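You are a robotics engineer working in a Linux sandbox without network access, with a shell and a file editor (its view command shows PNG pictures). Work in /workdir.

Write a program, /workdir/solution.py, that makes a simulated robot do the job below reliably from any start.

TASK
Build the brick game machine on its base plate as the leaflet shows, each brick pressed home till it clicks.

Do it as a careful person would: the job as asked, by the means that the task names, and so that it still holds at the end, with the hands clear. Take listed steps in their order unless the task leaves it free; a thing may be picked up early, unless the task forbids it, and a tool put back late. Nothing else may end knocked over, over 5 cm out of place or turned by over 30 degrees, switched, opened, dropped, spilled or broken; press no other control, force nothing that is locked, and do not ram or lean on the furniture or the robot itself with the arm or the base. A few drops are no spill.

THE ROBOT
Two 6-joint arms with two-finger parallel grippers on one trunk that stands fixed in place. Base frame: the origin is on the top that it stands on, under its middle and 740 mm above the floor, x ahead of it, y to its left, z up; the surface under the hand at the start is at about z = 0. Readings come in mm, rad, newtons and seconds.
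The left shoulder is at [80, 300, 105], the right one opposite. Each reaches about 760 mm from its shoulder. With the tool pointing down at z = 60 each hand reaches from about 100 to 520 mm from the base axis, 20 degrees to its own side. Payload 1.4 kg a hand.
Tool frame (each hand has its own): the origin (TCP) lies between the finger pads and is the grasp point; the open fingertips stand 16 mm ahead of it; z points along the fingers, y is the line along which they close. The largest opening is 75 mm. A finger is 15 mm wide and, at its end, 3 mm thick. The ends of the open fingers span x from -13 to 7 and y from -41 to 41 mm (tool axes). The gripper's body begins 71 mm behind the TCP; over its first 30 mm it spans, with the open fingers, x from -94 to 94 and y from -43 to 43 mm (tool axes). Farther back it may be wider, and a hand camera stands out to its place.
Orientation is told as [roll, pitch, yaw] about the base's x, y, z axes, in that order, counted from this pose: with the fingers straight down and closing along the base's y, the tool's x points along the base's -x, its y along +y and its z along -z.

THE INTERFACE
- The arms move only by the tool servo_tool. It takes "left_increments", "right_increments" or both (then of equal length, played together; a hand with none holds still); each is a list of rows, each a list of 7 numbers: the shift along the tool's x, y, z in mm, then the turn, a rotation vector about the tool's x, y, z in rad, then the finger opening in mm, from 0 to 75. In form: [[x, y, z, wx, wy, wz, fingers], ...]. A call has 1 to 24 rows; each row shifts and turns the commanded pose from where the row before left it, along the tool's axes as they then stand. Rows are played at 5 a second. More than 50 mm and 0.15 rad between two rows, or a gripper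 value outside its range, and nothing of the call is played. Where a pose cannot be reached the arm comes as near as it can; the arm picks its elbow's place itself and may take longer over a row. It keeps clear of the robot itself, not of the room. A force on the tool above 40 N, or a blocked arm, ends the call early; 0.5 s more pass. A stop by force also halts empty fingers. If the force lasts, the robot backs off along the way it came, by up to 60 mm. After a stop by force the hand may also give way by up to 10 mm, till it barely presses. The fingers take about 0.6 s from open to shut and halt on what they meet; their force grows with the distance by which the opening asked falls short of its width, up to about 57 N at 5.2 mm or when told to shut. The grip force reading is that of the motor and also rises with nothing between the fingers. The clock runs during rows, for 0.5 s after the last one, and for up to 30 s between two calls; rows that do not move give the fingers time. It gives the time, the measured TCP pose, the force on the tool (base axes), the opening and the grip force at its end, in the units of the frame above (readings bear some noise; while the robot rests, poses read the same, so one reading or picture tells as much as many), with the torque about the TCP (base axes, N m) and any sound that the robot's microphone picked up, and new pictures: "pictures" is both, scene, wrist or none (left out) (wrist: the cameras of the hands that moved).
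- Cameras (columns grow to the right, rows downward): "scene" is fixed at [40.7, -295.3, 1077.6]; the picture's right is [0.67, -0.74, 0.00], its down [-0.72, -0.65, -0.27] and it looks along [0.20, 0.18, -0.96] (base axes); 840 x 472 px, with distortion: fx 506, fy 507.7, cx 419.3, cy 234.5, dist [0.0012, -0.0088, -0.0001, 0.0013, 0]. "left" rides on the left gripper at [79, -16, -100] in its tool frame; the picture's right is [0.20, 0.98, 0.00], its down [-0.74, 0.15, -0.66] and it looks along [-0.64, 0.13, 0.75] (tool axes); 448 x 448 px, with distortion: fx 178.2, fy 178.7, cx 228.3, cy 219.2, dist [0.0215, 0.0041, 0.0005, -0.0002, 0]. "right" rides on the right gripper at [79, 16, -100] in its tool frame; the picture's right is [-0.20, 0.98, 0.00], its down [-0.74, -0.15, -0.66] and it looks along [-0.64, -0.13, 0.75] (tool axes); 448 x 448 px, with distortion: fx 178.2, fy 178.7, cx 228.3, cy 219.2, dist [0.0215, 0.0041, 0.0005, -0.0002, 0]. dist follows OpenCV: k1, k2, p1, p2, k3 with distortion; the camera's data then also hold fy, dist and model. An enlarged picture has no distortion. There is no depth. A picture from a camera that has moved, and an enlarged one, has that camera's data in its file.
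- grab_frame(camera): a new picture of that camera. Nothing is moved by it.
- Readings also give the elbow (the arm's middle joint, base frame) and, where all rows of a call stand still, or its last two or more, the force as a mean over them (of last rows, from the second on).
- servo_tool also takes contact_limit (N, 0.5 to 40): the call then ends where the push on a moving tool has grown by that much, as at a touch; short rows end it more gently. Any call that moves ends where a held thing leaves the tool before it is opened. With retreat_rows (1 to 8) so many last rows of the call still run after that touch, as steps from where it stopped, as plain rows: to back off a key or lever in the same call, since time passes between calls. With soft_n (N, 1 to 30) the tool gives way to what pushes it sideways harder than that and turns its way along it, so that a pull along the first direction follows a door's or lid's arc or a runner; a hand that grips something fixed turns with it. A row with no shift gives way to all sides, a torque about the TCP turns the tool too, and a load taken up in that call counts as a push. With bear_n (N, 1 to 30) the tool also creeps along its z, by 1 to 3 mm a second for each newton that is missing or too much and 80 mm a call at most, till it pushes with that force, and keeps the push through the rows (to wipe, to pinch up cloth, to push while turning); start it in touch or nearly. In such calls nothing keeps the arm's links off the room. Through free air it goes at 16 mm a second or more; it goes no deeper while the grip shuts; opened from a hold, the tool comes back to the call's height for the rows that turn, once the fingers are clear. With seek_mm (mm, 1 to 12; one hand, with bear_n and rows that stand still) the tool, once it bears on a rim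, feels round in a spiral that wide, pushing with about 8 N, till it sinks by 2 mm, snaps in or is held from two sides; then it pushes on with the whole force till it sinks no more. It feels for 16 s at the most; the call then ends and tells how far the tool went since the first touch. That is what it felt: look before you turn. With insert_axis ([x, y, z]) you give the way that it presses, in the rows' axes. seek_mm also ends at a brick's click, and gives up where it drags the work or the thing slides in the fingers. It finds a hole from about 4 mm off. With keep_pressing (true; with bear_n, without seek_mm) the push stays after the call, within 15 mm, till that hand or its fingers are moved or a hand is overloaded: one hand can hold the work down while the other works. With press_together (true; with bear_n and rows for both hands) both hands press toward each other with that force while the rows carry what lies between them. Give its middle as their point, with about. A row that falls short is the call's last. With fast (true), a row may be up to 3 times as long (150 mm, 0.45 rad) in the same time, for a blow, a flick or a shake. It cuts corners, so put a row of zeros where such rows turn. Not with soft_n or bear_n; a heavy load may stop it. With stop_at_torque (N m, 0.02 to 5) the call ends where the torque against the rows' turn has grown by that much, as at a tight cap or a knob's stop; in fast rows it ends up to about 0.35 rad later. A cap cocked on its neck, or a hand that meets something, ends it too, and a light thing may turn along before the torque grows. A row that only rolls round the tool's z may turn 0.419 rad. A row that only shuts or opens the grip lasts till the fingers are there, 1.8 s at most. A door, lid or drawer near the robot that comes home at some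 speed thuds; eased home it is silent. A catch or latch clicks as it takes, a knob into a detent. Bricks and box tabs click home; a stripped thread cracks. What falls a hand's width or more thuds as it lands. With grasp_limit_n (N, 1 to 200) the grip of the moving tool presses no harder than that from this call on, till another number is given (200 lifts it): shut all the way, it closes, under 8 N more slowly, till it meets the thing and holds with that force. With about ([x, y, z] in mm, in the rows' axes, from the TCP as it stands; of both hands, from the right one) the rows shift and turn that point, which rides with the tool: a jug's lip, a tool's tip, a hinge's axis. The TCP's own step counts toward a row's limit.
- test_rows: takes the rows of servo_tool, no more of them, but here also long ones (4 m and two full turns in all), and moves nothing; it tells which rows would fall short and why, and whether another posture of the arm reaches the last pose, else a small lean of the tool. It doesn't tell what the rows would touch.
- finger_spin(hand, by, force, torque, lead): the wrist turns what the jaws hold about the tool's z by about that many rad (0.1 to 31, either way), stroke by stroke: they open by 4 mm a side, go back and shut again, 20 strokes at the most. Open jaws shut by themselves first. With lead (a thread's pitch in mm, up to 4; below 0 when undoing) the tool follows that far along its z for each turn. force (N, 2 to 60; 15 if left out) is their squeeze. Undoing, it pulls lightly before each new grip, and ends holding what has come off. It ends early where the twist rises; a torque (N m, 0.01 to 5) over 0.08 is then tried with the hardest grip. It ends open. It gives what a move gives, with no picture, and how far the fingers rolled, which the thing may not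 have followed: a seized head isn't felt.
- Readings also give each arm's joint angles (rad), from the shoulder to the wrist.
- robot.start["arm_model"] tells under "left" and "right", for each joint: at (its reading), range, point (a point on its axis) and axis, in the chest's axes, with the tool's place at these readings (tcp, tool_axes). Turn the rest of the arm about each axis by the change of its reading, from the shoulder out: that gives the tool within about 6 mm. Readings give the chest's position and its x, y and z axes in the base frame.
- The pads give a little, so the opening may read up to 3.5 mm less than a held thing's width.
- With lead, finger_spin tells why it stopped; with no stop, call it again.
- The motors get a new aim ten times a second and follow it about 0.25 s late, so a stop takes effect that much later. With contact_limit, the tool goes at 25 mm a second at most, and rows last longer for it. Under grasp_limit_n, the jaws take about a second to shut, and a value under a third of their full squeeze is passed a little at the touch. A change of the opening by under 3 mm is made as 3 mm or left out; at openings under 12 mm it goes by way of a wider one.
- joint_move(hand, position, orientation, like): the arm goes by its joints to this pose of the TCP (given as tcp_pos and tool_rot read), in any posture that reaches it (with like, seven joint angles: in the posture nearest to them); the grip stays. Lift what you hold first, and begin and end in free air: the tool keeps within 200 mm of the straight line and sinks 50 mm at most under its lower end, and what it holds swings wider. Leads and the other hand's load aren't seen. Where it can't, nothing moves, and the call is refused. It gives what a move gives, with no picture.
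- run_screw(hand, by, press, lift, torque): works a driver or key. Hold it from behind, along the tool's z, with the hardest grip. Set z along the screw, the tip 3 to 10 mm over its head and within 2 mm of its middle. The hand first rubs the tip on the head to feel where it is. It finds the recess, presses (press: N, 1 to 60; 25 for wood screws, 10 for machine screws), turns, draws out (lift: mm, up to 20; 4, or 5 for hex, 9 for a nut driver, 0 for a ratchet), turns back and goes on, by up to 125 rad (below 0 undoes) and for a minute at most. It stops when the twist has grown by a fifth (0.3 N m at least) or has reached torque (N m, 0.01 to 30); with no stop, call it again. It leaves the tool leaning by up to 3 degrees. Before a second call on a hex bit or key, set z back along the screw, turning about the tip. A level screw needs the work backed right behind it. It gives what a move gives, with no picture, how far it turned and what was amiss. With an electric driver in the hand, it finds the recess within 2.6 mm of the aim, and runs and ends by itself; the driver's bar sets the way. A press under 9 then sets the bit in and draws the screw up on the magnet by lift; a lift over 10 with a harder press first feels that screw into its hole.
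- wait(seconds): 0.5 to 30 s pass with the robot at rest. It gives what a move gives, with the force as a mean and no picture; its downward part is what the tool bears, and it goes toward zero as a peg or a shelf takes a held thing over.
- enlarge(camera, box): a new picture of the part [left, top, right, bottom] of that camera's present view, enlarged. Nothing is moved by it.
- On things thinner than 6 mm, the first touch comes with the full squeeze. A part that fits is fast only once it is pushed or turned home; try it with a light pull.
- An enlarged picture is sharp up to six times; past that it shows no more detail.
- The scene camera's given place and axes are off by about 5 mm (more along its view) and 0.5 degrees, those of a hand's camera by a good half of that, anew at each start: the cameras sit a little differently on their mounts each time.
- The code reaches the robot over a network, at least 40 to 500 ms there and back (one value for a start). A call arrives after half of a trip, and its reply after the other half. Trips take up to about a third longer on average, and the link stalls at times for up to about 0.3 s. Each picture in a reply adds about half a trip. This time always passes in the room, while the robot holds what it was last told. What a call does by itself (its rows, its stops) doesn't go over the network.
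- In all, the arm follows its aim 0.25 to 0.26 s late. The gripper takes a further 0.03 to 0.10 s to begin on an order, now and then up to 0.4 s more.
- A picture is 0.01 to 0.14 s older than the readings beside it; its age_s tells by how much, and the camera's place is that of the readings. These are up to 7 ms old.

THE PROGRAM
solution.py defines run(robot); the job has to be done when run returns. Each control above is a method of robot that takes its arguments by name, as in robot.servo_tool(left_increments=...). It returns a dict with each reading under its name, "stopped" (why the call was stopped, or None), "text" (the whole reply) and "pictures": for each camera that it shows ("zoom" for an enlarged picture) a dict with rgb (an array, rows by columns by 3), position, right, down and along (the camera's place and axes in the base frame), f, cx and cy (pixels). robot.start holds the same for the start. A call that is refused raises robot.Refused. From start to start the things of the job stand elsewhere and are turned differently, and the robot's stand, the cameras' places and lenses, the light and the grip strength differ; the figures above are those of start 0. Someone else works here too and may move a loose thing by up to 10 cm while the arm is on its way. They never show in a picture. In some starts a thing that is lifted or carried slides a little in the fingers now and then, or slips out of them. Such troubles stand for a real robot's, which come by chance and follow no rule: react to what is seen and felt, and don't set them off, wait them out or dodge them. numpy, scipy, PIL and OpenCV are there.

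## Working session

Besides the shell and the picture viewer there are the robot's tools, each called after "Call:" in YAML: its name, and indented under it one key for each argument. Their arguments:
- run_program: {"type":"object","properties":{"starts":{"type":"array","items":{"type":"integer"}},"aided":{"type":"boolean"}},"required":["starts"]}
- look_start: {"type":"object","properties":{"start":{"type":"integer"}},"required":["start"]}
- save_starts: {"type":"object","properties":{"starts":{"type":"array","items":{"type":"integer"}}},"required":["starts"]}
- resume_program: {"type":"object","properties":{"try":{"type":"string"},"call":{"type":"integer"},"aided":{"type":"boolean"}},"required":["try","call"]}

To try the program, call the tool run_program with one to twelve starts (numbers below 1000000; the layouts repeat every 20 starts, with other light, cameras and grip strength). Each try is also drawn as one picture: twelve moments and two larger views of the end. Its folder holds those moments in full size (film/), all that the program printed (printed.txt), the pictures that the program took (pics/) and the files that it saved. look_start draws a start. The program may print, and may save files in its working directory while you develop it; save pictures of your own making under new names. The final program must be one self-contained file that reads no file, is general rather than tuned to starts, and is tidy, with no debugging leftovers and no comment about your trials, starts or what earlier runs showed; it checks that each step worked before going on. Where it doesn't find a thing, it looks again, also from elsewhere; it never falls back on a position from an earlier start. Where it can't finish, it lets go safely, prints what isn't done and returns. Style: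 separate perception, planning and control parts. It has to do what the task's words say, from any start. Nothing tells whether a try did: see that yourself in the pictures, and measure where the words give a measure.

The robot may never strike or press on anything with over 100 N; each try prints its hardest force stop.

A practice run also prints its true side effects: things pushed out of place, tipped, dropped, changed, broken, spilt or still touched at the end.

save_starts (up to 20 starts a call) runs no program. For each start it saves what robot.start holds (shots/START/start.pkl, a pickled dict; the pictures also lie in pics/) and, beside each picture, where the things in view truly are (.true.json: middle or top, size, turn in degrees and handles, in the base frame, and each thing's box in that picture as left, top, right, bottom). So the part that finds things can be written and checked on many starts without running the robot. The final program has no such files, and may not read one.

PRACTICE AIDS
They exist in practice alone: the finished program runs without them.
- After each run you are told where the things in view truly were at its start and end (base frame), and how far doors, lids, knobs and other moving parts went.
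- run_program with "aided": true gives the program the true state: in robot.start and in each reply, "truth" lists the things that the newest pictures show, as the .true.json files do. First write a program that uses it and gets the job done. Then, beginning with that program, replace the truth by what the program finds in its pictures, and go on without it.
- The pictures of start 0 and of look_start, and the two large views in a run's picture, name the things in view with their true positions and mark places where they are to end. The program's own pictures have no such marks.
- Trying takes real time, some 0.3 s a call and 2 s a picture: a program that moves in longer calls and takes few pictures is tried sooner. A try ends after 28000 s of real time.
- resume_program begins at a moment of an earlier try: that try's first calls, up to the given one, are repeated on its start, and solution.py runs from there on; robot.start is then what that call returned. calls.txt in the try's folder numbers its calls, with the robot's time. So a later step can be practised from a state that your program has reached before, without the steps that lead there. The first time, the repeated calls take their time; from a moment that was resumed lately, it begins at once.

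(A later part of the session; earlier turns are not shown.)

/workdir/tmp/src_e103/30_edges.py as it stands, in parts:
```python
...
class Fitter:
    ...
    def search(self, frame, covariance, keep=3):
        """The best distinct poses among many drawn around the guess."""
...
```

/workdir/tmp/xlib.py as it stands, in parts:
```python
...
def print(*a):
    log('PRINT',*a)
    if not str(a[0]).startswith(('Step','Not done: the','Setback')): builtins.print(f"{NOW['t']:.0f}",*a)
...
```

View /workdir/tmp/a.png

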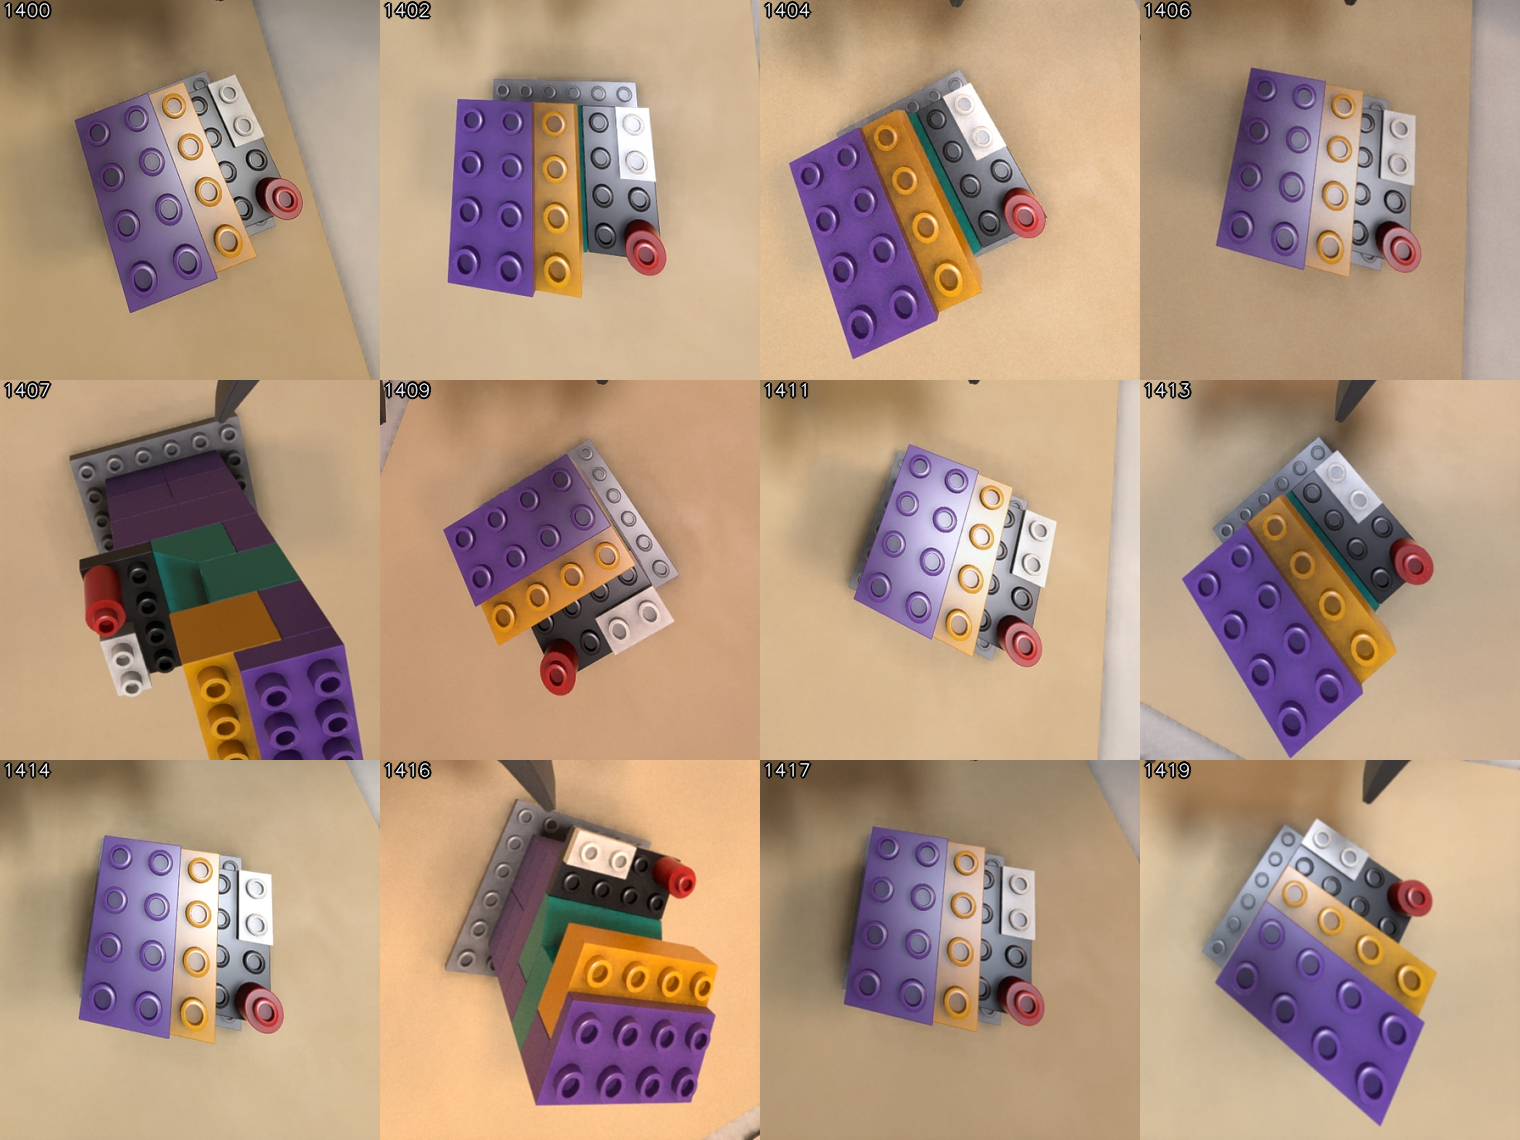

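```bash
cd /workdir; cat tmp/cs.py; grep -n "sounds\|heard" src/60_arm.py src/65_station.py; grep -n "def _note\|def _read\|def update" -A22 src/60_arm.py | head -60
```

```text
import sys,glob,json,cv2,numpy as np
run=sys.argv[1];lo,hi=int(sys.argv[2]),int(sys.argv[3]);gap=int(sys.argv[4]) if len(sys.argv)>4 else 4
S=int(sys.argv[5]) if len(sys.argv)>5 else 140;N=1400//S
d=f'/workdir/runs/{run}'
calls=[int(l.split()[0]) for l in open(d+'/calls.txt') if 'enlarge' in l]
fs=sorted(glob.glob(d+'/pics/*_zoom.png'),key=lambda f:int(f.split('/')[-1].split('_')[0]))
assert len(fs)<=len(calls)
if len(fs)<len(calls): print('pics',len(fs),'of',len(calls),fs[-1])
ims=[]
for i,(c,f) in enumerate(zip(calls,fs)):
    if lo<=c<=hi and (i+1==len(calls) or calls[i+1]-c>=gap):
        im=cv2.resize(cv2.imread(f),(S,S),interpolation=cv2.INTER_AREA)
        for col,w in(((0,0,0),3),((255,255,255),1)):cv2.putText(im,str(c),(2,14),0,.5,col,w,cv2.LINE_AA)
        ims.append(im)
print(len(ims))
while len(ims)%N: ims.append(ims[0]*0)
cv2.imwrite('/workdir/tmp/a.png',np.vstack([np.hstack(ims[i:i+N]) for i in range(0,len(ims),N)]))
src/60_arm.py:28:    def __init__(self, robot, hand, sounds):
src/60_arm.py:32:        self.sounds = sounds
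src/60_arm.py:51:        self.sounds += (reply.get("heard") or "").replace(",", " ").split()
src/65_station.py:11:        self.sounds = []
src/65_station.py:12:        self.arms = [Arm(robot, hand, self.sounds) for hand in HANDS]
43:    def _read(self, reply):
44-        self.reply = reply
45-        angles = np.array(reply[f"{self.hand}_joint angles"])[MOVING_JOINTS]
46-        implied = self.chain.solve(tool_pose(reply[f"{self.hand}_tcp_pos"], *reply[f"{self.hand}_tool_rot"][::-1]))
47-        agree = implied is not None and np.abs(implied - angles).max() < 0.01
48-        self.q = (angles + implied) / 2 if agree else angles
49-        self.opening = reply[f"{self.hand}_gripper_width"]
50-        self.force = np.array(reply[f"{self.hand}_contact_force"])
51-        self.sounds += (reply.get("heard") or "").replace(",", " ").split()
52-
53-    @property
54-    def tool(self):
55-        return self.calibration.tool(self.q, self.push)
56-
57-    @property
58-    def load(self):
59-        """The held piece in the base frame."""
60-        return Thing(self.held.shape, self.tool @ self.held.frame)
61-
62-    @property
63-    def has_load(self):
64-        return self.held is not None and self.opening > self.grasp.width - 3
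65-
```

```bash
cd /workdir && grep -n "def juts_out" -B3 -A95 src/55_grasps.py src/20_kit.py src/50_space.py | cut -d- -f3- | cut -c1-140 | head -150
```

```text
    return any((part.kind.solid.distance(apply(inverse(part.frame), points)) < 0.5).any() for part in parts)


src/55_grasps.py:118:def juts_out(part):
    """Whether there is air below the studs that take the part, so that a hard push would pry its bearer off."""
    foot = apply(part.frame, engaged_studs(part)[0])
    return not all(filled(LEAFLET, foot - depth * Z) for depth in np.arange(1, foot[2], PLATE_HEIGHT))


def rising_forces(part):
    """A light touch, then small steps from where the part's studs may go in up to what they can need."""
    count = len(engaged_studs(part))
    most = min(7 + 5 * count, 6 + 3.5 * count if juts_out(part) else HARDEST_PRESS)
    return [3.5, *np.arange(max(2 * count + 1, 5), most - 0.5, 1 + count / 2), most]


@dataclass(eq=False)
class PressingSpot:
    part: Part
    top: np.ndarray  # in the model's frame
    forces: np.ndarray


def spots_on(part, parts):
    """Where fingertips can press one of the parts home, its middle before its ends."""
    studs = engaged_studs(part)
    if juts_out(part):
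        groups, forces = studs[:, None], np.arange(3, 10, 1.5)
    else:
        groups = [studs] + [studs[studs[:, 0] * way > 0] for way in (-1, 1)]
        forces = np.arange(4, min(14 + 3.5 * len(studs), HARDEST_PRESS + 1), 5)
    on_studs = part.kind.studs.min(0) - 3.5 * (X + Y), part.kind.studs.max(0) + 3.5 * (X + Y)
    tops = [apply(part.frame, np.clip(group.mean(0), *on_studs) + STUD_HEIGHT * Z) for group in groups]
    return [PressingSpot(part, top, forces) for top in tops if not filled(parts, top + FINGER_CONE)]


def spots_on_bearer(part, parts):
    foot = apply(part.frame, engaged_studs(part)) - Z
    return [spot for other in parts if filled([other], foot) for spot in spots_on(other, parts)]


def spots_for_loose_part(parts):
    """The newest part's first. Jutting parts come last, and only while their bearer can be pressed as well."""
    return [spot for part in sorted(parts[:0:-1], key=juts_out) if not juts_out(part) or spots_on_bearer(part, parts)
            for spot in spots_on(part, parts)]


def free_places(arms, world, without=None):
    """Level places with room around them: one that both arms reach, and one before each arm."""
    things = [thing for thing in world.things if thing is not without]
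    places = np.concatenate([table_cells(side, 0, 380) for side in HANDS.values()])
    places[:, 2] = world.board.height(places)
    places = places[(np.abs(world.board.inside(places)) > 52) & (world.board.depths(places)[:, 2] > 0)]
    room = Blocks([each for thing in things for each in thing.blocks] + stand_blocks(arms)).distances(places)
    merit = np.minimum(room, 85) + 0.4 * np.minimum(norm(places - world.model.frame[:3, 3]), 190) - 1000 * (room < 45)
    strain = [0.3 * np.maximum(np.abs(norm(places - arm.chain.base) - 340) - 60, 0) for arm in arms]
    return places[sorted({(merit - each).argmax() for each in (np.max(strain, 0), *strain)})]


def spots_at(places, rests):
    return [shift(place + rest.height * Z) @ turn(Z * angle) @ rest.frame
            for rest in rests for place in places for angle in np.arange(12) * np.pi / 6]


def spots_as_held(arms, world, arm):
    """Where the piece in this arm's hand could be laid, the least change of posture first."""
    def change(spot):
        q = arm.calibration.solve(spot @ inverse(arm.held.frame))
        return np.inf if q is None else norm(q - arm.q) + 3 * (1 - spot[2, 2])

    return sorted(spots_at(free_places(arms, world), arm.held.shape.all_rests), key=change)


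@dataclass
class Move:
    """Take a piece, then build it in or, if a spot is given, set it down there."""
    cost: float
    piece: Thing
    arm: object
    grasp: Grasp
    spot: np.ndarray = None


def cheapest_first(moves):
    return sorted((move for move in moves if move.cost < np.inf), key=lambda move: move.cost)


def least_cost(moves):
    return min((move.cost for move in moves), default=np.inf)


class Planner:
    """Plans for one part of the leaflet in the world as it now stands. Moves like those tried before cost more."""

    def __init__(self, arms, world, part, tried=()):
        self.arms, self.world, self.part, self.kind, self.tried = arms, world, part, part.kind, tried
        self.exact = {arm: Space(arm, arms, world, world.things) for arm in arms}
        self.open_side = away_from_neighbours(part, world.model.shape.parts)
        self.edges = upright_edges(world.model.shape.parts, part.frame[2, 3])
```

```bash
cd /workdir; python3 tmp/cs.py 071_start1416 100 1775 6 140
```

```text
75
```

View /workdir/tmp/a.png

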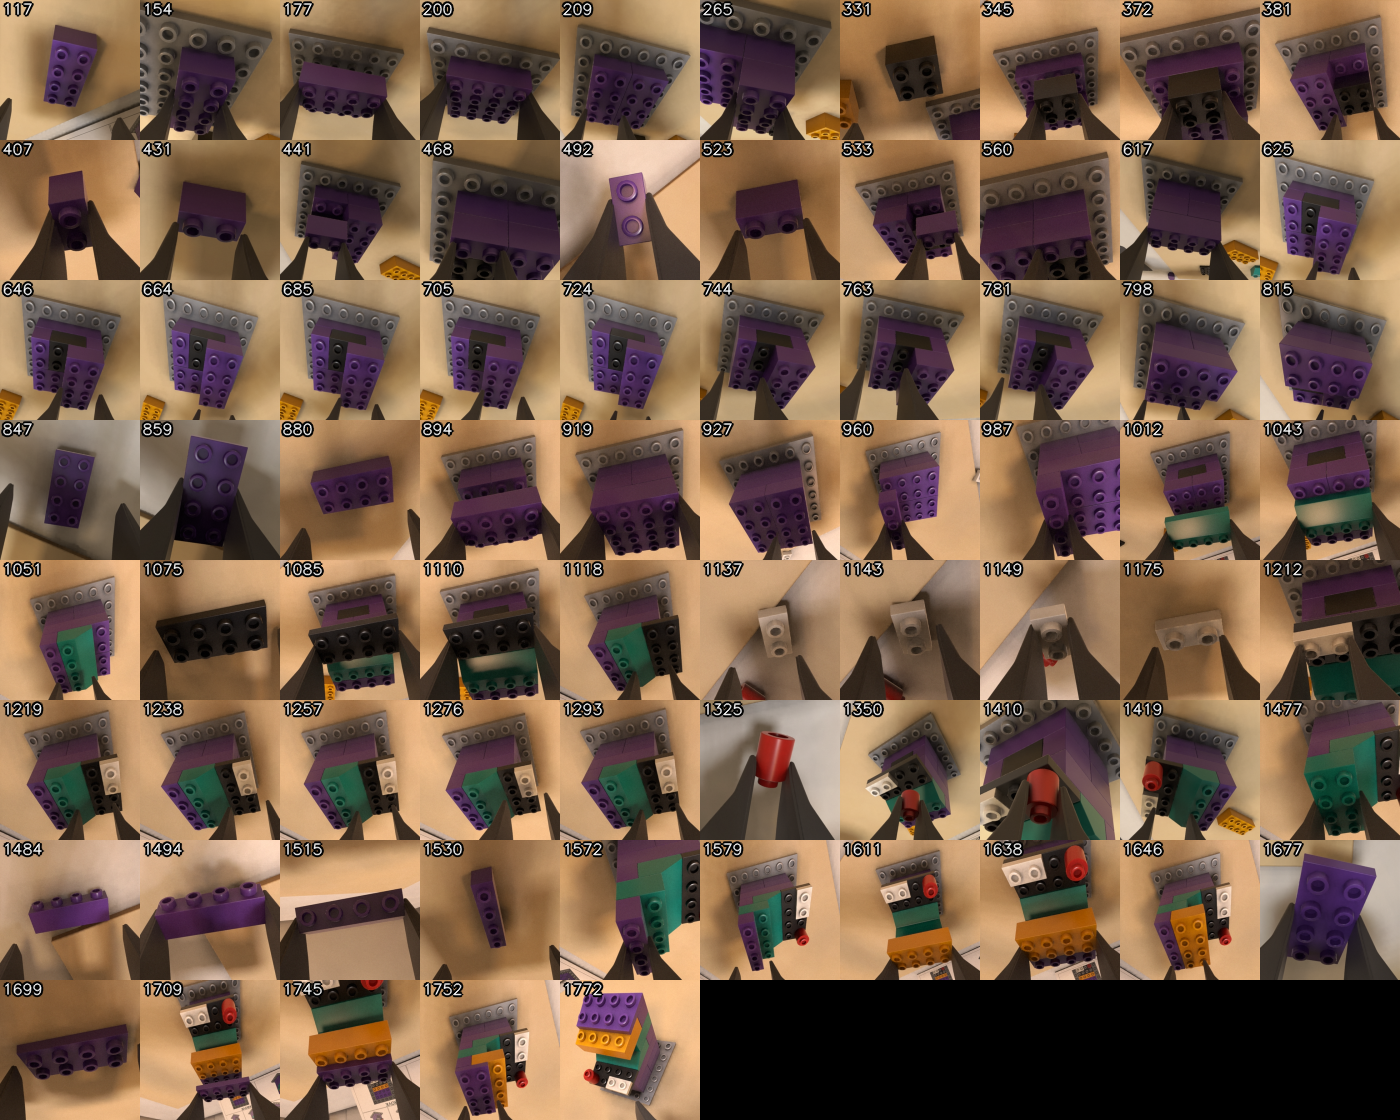

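```bash
cd /workdir && cat > tmp/t112.py <<'EOF'
import glob,re,collections
C=collections.defaultdict(collections.Counter);rows=[]
for f in sorted(glob.glob('runs/0[3-7]*_start*/dev.txt')):
    part=None;seq=[]
    def flush():
        if part and seq:
            s=' '.join(seq);C[part][s]+=1
            if 'pop' in s and part not in(12,13): rows.append((f[5:-8],part,s))
    for l in open(f):
        m=re.search(r'PICK #(\d+)',l)
        if m and int(m[1])!=part: flush();part=int(m[1]);seq=[]
        m=re.search(r' c(\d+) .*HEARD (.*?) \| (.*)',l)
        if m: seq.append(m[2].replace(', ','+')+'@'+('tip' if 'fingertips' in m[3] else m[3].split("'")[1]))
        if 'FINGERTIP' in l: seq.append('|')
    flush()
for p in sorted(C): print(p,sum(C[p].values()),sum(n for s,n in C[p].items() if 'pop' in s),sum(n for s,n in C[p].items() if 'click+click' in s))
for r in rows: print(*r)
EOF
python3 tmp/t112.py | cut -c1-170; sed -n '596,646p' runs/071_start1416/calls.txt | awk '{printf "%s:%s:%s ",$1,$2,substr($4,1,1)}'; echo; grep -n "def press" -A75 src/60_arm.py
```

```text
1 108 1 0
2 108 0 0
3 108 0 0
4 109 1 0
5 107 0 0
6 106 6 0
7 105 6 0
8 105 2 0
9 103 0 0
10 103 2 0
11 103 0 0
12 103 39 0
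13 102 6 0
14 99 0 0
15 98 1 1
16 96 4 0
17 93 6 1
031_start222 7 pop@tip | click@tip | | click@tip |
031_start225 16 pop+click+pop+click+thud@_go
031_start233 6 pop@nudge click@tip | | | click@nudge |
034_start263 17 click@push pop+pop+pop+pop+pop+pop@_go click+click+click+click@_go pop+pop@_go click+pop+pop+pop@_go pop+pop@_go
034_start265 6 pop+click@push | | | click@tip |
034_start270 10 click@tip pop@free_hand click@tip |
034_start271 8 click+pop+pop+pop@_go click@_go
034_start272 17 click@push pop@_go pop+pop+pop+pop+pop@_go pop@_go click@_go pop@_go click@_go pop+click@_go pop@_go
034_start275 17 click@push pop+pop+pop+pop@_go pop+click@_go
034_start277 16 pop@push click@tip | | | click@tip |
034_start279 8 click@push pop+pop@_go pop+pop@set_down pop@set_down
037_start301 7 click@tip pop@tip | | | click@tip |
037_start303 16 pop@push click@tip | | | click@tip |
037_start309 7 pop@pick_up click@nudge click@push
037_start315 16 pop@push click@tip | | | | | |
037_start315 17 click@tip | | | | | click@tip | | | | pop+pop+pop+click+pop@tip |
040_start400 6 click@push pop@let_go click@tip |
040_start414 7 click@tip pop@tip | | | | | | click@tip |
040_start415 4 pop@push click@caught click@tip |
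040_start417 6 pop@nudge click@push | | | click@tip |
041_start501 7 pop@tip | click@tip | | | | | click@tip |
041_start504 15 pop@push | | | | | | click@push
041_start509 6 pop@lower click@push | | | click@tip |
046_start613 7 pop@pick_up click@lower click@push
046_start616 1 click@push pop@push click@tip |
046_start617 17 pop@lower click@push click@tip |
048_start710 6 pop@pick_up click@tip | click@push
048_start719 10 pop@push click@tip | | | | click@tip |
067_start1211 17 pop@_go pop+pop+thud+thud@_go
596:900.3:e 597:901.6:s 598:901.8:e 599:903.1:s 600:903.2:e 601:904.7:s 602:906.0:s 603:907.1:s 604:907.2:e 605:909.6:s 606:910.6:s 607:910.8:e 608:913.1:s 609:914.2:s 610:914.3:e 611:916.6:s 612:917.7:s 613:917.8:e 614:920.2:s 615:921.2:s 616:921.4:e 617:921.8:e 618:923.7:s 619:925.0:s 620:926.5:s 621:927.8:s 622:928.7:s 623:930.2:s 624:933.8:s 625:933.9:e 626:935.7:s 627:936.6:s 628:937.7:s 629:938.8:s 630:940.1:s 631:941.4:s 632:943.4:s 633:945.5:s 634:947.5:s 635:949.6:s 636:951.7:s 637:953.8:s 638:955.9:s 639:957.3:s 640:958.8:s 641:960.1:s 642:961.3:s 643:962.2:s 644:963.5:s 645:964.9:s 646:965.0:e 
209:    def press(self, point, force):
210-        """Presses a point of the tool straight down, long enough for a piece to sink."""
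211-        aim = pressing_aim(self.chain, self.q, point, force - 1.5 * (1 - self.SHOULDER)) + self.lead(self.SHOULDER)
212-        self.play([*np.linspace(self.aim, aim, 4)[1:], *[aim] * 4])
213-
214-    def ease(self):
215-        """Stops the shoulder from following what gives way. A sound that came just before a picture would be lost."""
216-        self.play([self.aim - self.lead(self.SHOULDER)] * 2)
217-
218-    def relax(self):
219-        self.play(np.linspace(self.aim, self.q + 0.7 * self.lead(-self.SHOULDER), 3)[1:])
220-
221-    def grip(self, opening):
222-        self.fingers = opening
223-        self.play([self.aim] * 2)
224-
225-    def take(self, area):
226-        """A view of an area of the hand's picture, once the arm is at rest."""
227-        for _ in range(3):
228-            data = self.robot.enlarge(camera=self.hand, box=list(area))["pictures"]["zoom"]
229-            view = View(data, self.calibration, self.q, self.push.copy(), self.opening)
230-            moved = twist_between(self.chain.forward(self.q) @ self.given_mount, camera_frame(data))
231-            if norm(moved[:3]) < 2 and norm(moved[3:]) < 0.013:
232-                break
233-            self.play([self.aim])
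234-        return view
235-
236-    def look(self, points, margin=12.0):
237-        """A view that shows the given points of the base frame."""
238-        seen = apply(inverse(self.tool @ self.calibration.mount), points)
239-        flat = seen[:, :2] / np.maximum(seen[:, 2:], 30)
240-        flat *= 1 + self.lens["dist"][0] * (flat ** 2).sum(1, keepdims=True)
241-        size = np.array(self.lens["rgb"].shape[1::-1])
242-        pixels = np.clip(flat * self.lens["f"] + [self.lens["cx"], self.lens["cy"]], 0, size)
243-        side = int(np.clip(np.ptp(pixels, axis=0).max() + 2 * margin, size.min() / 5, size.min()))
244-        left, top = np.clip((pixels.min(0) + pixels.max(0) - side) / 2, 0, size - side).astype(int).tolist()
245-        return self.take([left, top, left + side, top + side])
246-
247-
248-def tolerances(across, height, tilt, yaw):
249-    return np.array([across, across, height, tilt, tilt, yaw])
250-
251-
252-def within_tolerance(error, factor=1.0):
253-    return max(norm(error[:2]), abs(error[2]), norm(error[3:5]), abs(error[5])) < factor
```

```bash
cd /workdir && cp solution.py tmp/final_071.py
```

```text
(no output)
```

Call:
run_program:
  starts: [1401,1403,1405,1408,1410,1412,1415,1418,1500,1511,1516,1517]

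```text
start 1401: the program ran to its end; ended at 1487 s after 1205 calls; force stops 0; side effects: none; picture: runs/072_start1401/film.png
truly, at the start (base frame, mm): grey base plate middle [390.0, -184.0, 14.0], turned 28.0 degrees; purple two-by-four brick middle [539.0, 45.0, 18.0], turned -5.0 degrees; purple two-by-four brick middle [334.0, 195.0, 12.0], turned 175.0 degrees; black two-by-two brick middle [385.0, -41.0, 21.0], turned -55.0 degrees; purple two-by-four brick middle [253.0, 147.0, 21.0], turned 60.0 degrees; purple one-by-two brick middle [273.0, -602.0, 21.0], turned -28.0 degrees; purple one-by-two brick middle [299.0, -346.0, 21.0], turned 157.0 degrees; purple two-by-four brick middle [492.0, -73.0, 21.0], turned -88.0 degrees; purple two-by-four brick middle [392.0, 82.0, 21.0], turned -73.0 degrees; purple one-by-four brick middle [102.0, -477.0, 12.0], turned -103.0 degrees; teal two-by-four sloped brick middle [369.0, -556.0, 21.0], turned -166.0 degrees; black two-by-four building plate middle [357.0, -430.0, 14.0], turned 54.0 degrees; red round brick middle [255.0, -269.0, 21.0], turned 122.0 degrees; white one-by-two building plate middle [162.0, 82.0, 5.0], turned -43.0 degrees; teal two-by-four brick middle [385.0, -291.0, 21.0], turned 172.0 degrees; purple one-by-four brick middle [222.0, -141.0, 20.0], turned 154.0 degrees
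truly, at the end (base frame, mm): grey base plate middle [394.0, -189.0, 14.0], turned 26.0 degrees; purple two-by-four brick middle [401.0, -203.0, 66.0], turned 26.0 degrees; purple two-by-four brick middle [387.0, -174.0, 66.0], turned 26.0 degrees; black two-by-two brick middle [380.0, -196.0, 46.0], turned -64.0 degrees; purple two-by-four brick middle [408.0, -182.0, 27.0], turned -64.0 degrees; purple one-by-two brick middle [390.0, -217.0, 46.0], turned -154.0 degrees; purple one-by-two brick middle [369.0, -174.0, 46.0], turned 26.0 degrees; purple two-by-four brick middle [380.0, -196.0, 27.0], turned -64.0 degrees; purple two-by-four brick middle [408.0, -182.0, 46.0], turned 116.0 degrees; purple one-by-four brick middle [415.0, -178.0, 85.0], turned 116.0 degrees; teal two-by-four sloped brick middle [394.0, -189.0, 85.0], turned -154.0 degrees; black two-by-four building plate middle [365.0, -203.0, 78.0], turned 116.0 degrees; red round brick middle [348.0, -185.0, 91.0], turned 106.0 degrees; white one-by-two building plate middle [365.0, -221.0, 85.0], turned -64.0 degrees; teal two-by-four brick middle [408.0, -182.0, 104.0], turned -64.0 degrees; purple one-by-four brick middle [416.0, -178.0, 123.0], turned 116.0 degrees
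Step 2: the purple 2x4 brick is on
Step 2: the purple 2x4 brick is on
Step 3: the purple 2x4 brick is on
Step 3: the black 2x2 brick is on
Step 4: the purple 1x2 brick is on
Step 4: the purple 1x2 brick is on
Step 5: the purple 2x4 brick is on
Step 5: the purple 2x4 brick is on
Step 6: the purple 1x4 brick is on
Step 6: the teal sloped brick is on
Step 7: the black 2x4 plate is on
Setback: a part of the model has come loose
Step 8: the white 1x2 plate is on
Step 8: the red round brick is on
Step 9: the teal 2x4 brick is on
Step 10: the purple 1x4 brick is on
Step 10: the yellow 2x4 brick is on
Step 11: the purple 2x4 plate is on

start 1403: the program ran to its end; ended at 1697 s after 1243 calls; force stops 0; side effects: none; picture: runs/072_start1403/film.png
truly, at the start (base frame, mm): grey base plate middle [350.0, -5.0, 14.0], turned -88.0 degrees; purple two-by-four brick middle [339.0, 236.0, 21.0], turned 172.0 degrees; purple two-by-four brick middle [227.0, 385.0, 17.0], turned 90.0 degrees; black two-by-two brick middle [289.0, 382.0, 21.0], turned 41.0 degrees; purple two-by-four brick middle [408.0, 120.0, 21.0], turned -87.0 degrees; purple one-by-two brick middle [263.0, -259.0, 21.0], turned -163.0 degrees; purple one-by-two brick middle [191.0, 2.0, 12.0], turned -19.0 degrees; purple two-by-four brick middle [462.0, 34.0, 21.0], turned -89.0 degrees; purple two-by-four brick middle [536.0, 321.0, 21.0], turned -127.0 degrees; purple one-by-four brick middle [252.0, -371.0, 21.0], turned -110.0 degrees; teal two-by-four sloped brick middle [478.0, -283.0, 21.0], turned 144.0 degrees; black two-by-four building plate middle [399.0, -180.0, 14.0], turned 173.0 degrees; red round brick middle [268.0, 81.0, 21.0], turned 113.0 degrees;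 white one-by-two building plate middle [228.0, 269.0, 11.0], turned 159.0 degrees; teal two-by-four brick middle [396.0, -124.0, 21.0], turned 173.0 degrees; purple one-by-four brick middle [188.0, 148.0, 12.0], turned -109.0 degrees
truly, at the end (base frame, mm): grey base plate middle [352.0, -2.0, 14.0], turned -89.0 degrees; purple two-by-four brick middle [368.0, -1.0, 27.0], turned 91.0 degrees; purple two-by-four brick middle [352.0, -18.0, 66.0], turned -179.0 degrees; black two-by-two brick middle [336.0, -2.0, 46.0], turned 91.0 degrees; purple two-by-four brick middle [336.0, -2.0, 27.0], turned -89.0 degrees; purple one-by-two brick middle [335.0, 22.0, 46.0], turned 1.0 degrees; purple two-by-four brick middle [352.0, 14.0, 66.0], turned 1.0 degrees; purple two-by-four brick middle [368.0, -1.0, 46.0], turned 91.0 degrees; purple one-by-four brick middle [376.0, -1.0, 123.0], turned 91.0 degrees; teal two-by-four sloped brick middle [352.0, -2.0, 85.0], turned -179.0 degrees; black two-by-four building plate middle [320.0, -3.0, 78.0], turned 91.0 degrees; red round brick middle [311.0, 21.0, 91.0], turned 49.0 degrees; white one-by-two building plate middle [312.0, -19.0, 85.0], turned 91.0 degrees; teal two-by-four brick middle [368.0, -1.0, 104.0], turned -89.0 degrees; purple one-by-four brick middle [376.0, -1.0, 85.0], turned -88.0 degrees; yellow two-by-four brick middle [352.0, -2.0, 123.0], turned -89.0 degrees
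Step 2: the purple 2x4 brick is on
Step 2: the purple 2x4 brick is on
Step 3: the purple 2x4 brick is on
Step 3: the black 2x2 brick is on
Step 4: the purple 1x2 brick is on
Step 4: the purple 1x2 brick is on
Step 5: the purple 2x4 brick is on
Step 5: the purple 2x4 brick is on
Step 6: the purple 1x4 brick is on
Step 6: the teal sloped brick is on
Step 7: the black 2x4 plate is on
Step 8: the white 1x2 plate is on
Step 8: the red round brick is on
Step 9: the teal 2x4 brick is on
Step 10: the purple 1x4 brick is on
Step 10: the yellow 2x4 brick is on
Step 11: the purple 2x4 plate is on

start 1405: the program ran to its end; ended at 4090 s after 2108 calls; force stops 0; side effects: none; picture: runs/072_start1405/film.png
truly, at the start (base frame, mm): grey base plate middle [318.0, 129.0, 14.0], turned -75.0 degrees; purple two-by-four brick middle [338.0, 477.0, 21.0], turned -67.0 degrees; purple two-by-four brick middle [346.0, 247.0, 21.0], turned -149.0 degrees; black two-by-two brick middle [490.0, 382.0, 16.0], turned 90.0 degrees; purple two-by-four brick middle [335.0, 378.0, 21.0], turned 37.0 degrees; purple one-by-two brick middle [90.0, -126.0, 12.0], turned -175.0 degrees; purple one-by-two brick middle [98.0, -48.0, 12.0], turned -1.0 degrees; purple two-by-four brick middle [454.0, 214.0, 21.0], turned -125.0 degrees; purple two-by-four brick middle [239.0, 484.0, 21.0], turned 179.0 degrees; purple one-by-four brick middle [241.0, -182.0, 21.0], turned -68.0 degrees; teal two-by-four sloped brick middle [343.0, -267.0, 21.0], turned -124.0 degrees; black two-by-four building plate middle [336.0, -65.0, 14.0], turned -88.0 degrees; red round brick middle [140.0, 156.0, 12.0], turned -12.0 degrees; teal two-by-four brick middle [312.0, -177.0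, 21.0], turned -119.0 degrees; purple one-by-four brick middle [187.0, 130.0, 21.0], turned -105.0 degrees; yellow two-by-four brick middle [401.0, -161.0, 21.0], turned 159.0 degrees
truly, at the end (base frame, mm): grey base plate middle [319.0, 130.0, 14.0], turned -75.0 degrees; purple two-by-four brick middle [303.0, 126.0, 27.0], turned -75.0 degrees; purple two-by-four brick middle [346.0, 247.0, 21.0], turned -149.0 degrees; black two-by-two brick middle [566.0, 351.0, 12.0], turned 87.0 degrees; purple two-by-four brick middle [334.0, 134.0, 27.0], turned -75.0 degrees; purple one-by-two brick middle [90.0, -126.0, 12.0], turned -175.0 degrees; purple one-by-two brick middle [98.0, -48.0, 12.0], turned -1.0 degrees; purple two-by-four brick middle [454.0, 214.0, 21.0], turned -125.0 degrees; purple two-by-four brick middle [334.0, 134.0, 46.0], turned 105.0 degrees; purple one-by-four brick middle [241.0, -182.0, 21.0], turned -68.0 degrees; teal two-by-four sloped brick middle [343.0, -267.0, 21.0], turned -124.0 degrees; black two-by-four building plate middle [336.0, -65.0, 14.0], turned -88.0 degrees; red round brick middle [140.0, 156.0, 12.0], turned -12.0 degrees; teal two-by-four brick middle [312.0, -177.0, 21.0], turned -119.0 degrees; purple one-by-four brick middle [187.0, 130.0, 21.0], turned -105.0 degrees; yellow two-by-four brick middle [401.0, -161.0, 21.0], turned 159.0 degrees
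Step 2: the purple 2x4 brick is on
Step 2: the purple 2x4 brick is on
Step 3: the purple 2x4 brick is on
Setback: the black 2x2 brick does not lie as it was seen before
Setback: the black 2x2 brick does not lie as it was seen before
Giving up: too many tries have failed
Not done: the black 2x2 brick of step 3 is not built in
Not done: the purple 1x2 brick of step 4 is not built in
Not done: the purple 1x2 brick of step 4 is not built in
Not done: the purple 2x4 brick of step 5 is not built in
Not done: the purple 2x4 brick of step 5 is not built in
Not done: the purple 1x4 brick of step 6 is not built in
Not done: the teal sloped brick of step 6 is not built in
Not done: the black 2x4 plate of step 7 is not built in
Not done: the white 1x2 plate of step 8 is not built in
Not done: the red round brick of step 8 is not built in
Not done: the teal 2x4 brick of step 9 is not built in
Not done: the purple 1x4 brick of step 10 is not built in
Not done: the yellow 2x4 brick of step 10 is not built in
Not done: the purple 2x4 plate of step 11 is not built in

start 1408: the program ran to its end; ended at 2496 s after 1435 calls; force stops 0; side effects: none; picture: runs/072_start1408/film.png
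truly, at the start (base frame, mm): grey base plate middle [319.0, -134.0, 14.0], turned -124.0 degrees; purple two-by-four brick middle [472.0, 128.0, 21.0], turned 3.0 degrees; purple two-by-four brick middle [321.0, 280.0, 21.0], turned 137.0 degrees; black two-by-two brick middle [324.0, 108.0, 21.0], turned 136.0 degrees; purple two-by-four brick middle [388.0, 52.0, 21.0], turned -176.0 degrees; purple one-by-two brick middle [177.0, -350.0, 12.0], turned -33.0 degrees; purple one-by-two brick middle [250.0, -280.0, 21.0], turned -78.0 degrees; purple two-by-four brick middle [443.0, -38.0, 21.0], turned -151.0 degrees; purple two-by-four brick middle [213.0, 286.0, 16.0], turned 83.0 degrees; teal two-by-four sloped brick middle [314.0, -345.0, 21.0], turned 173.0 degrees; black two-by-four building plate middle [380.0, -431.0, 14.0], turned 173.0 degrees; red round brick middle [211.0, -101.0, 12.0], turned -55.0 degrees; white one-by-two building plate middle [187.0, -256.0, 5.0], turned -3.0 degrees; teal two-by-four brick middle [321.0, -266.0, 21.0], turned 93.0 degrees; purple one-by-four brick middle [216.0, 213.0, 19.0], turned 41.0 degrees; yellow two-by-four brick middle [471.0, -402.0, 21.0], turned -114.0 degrees
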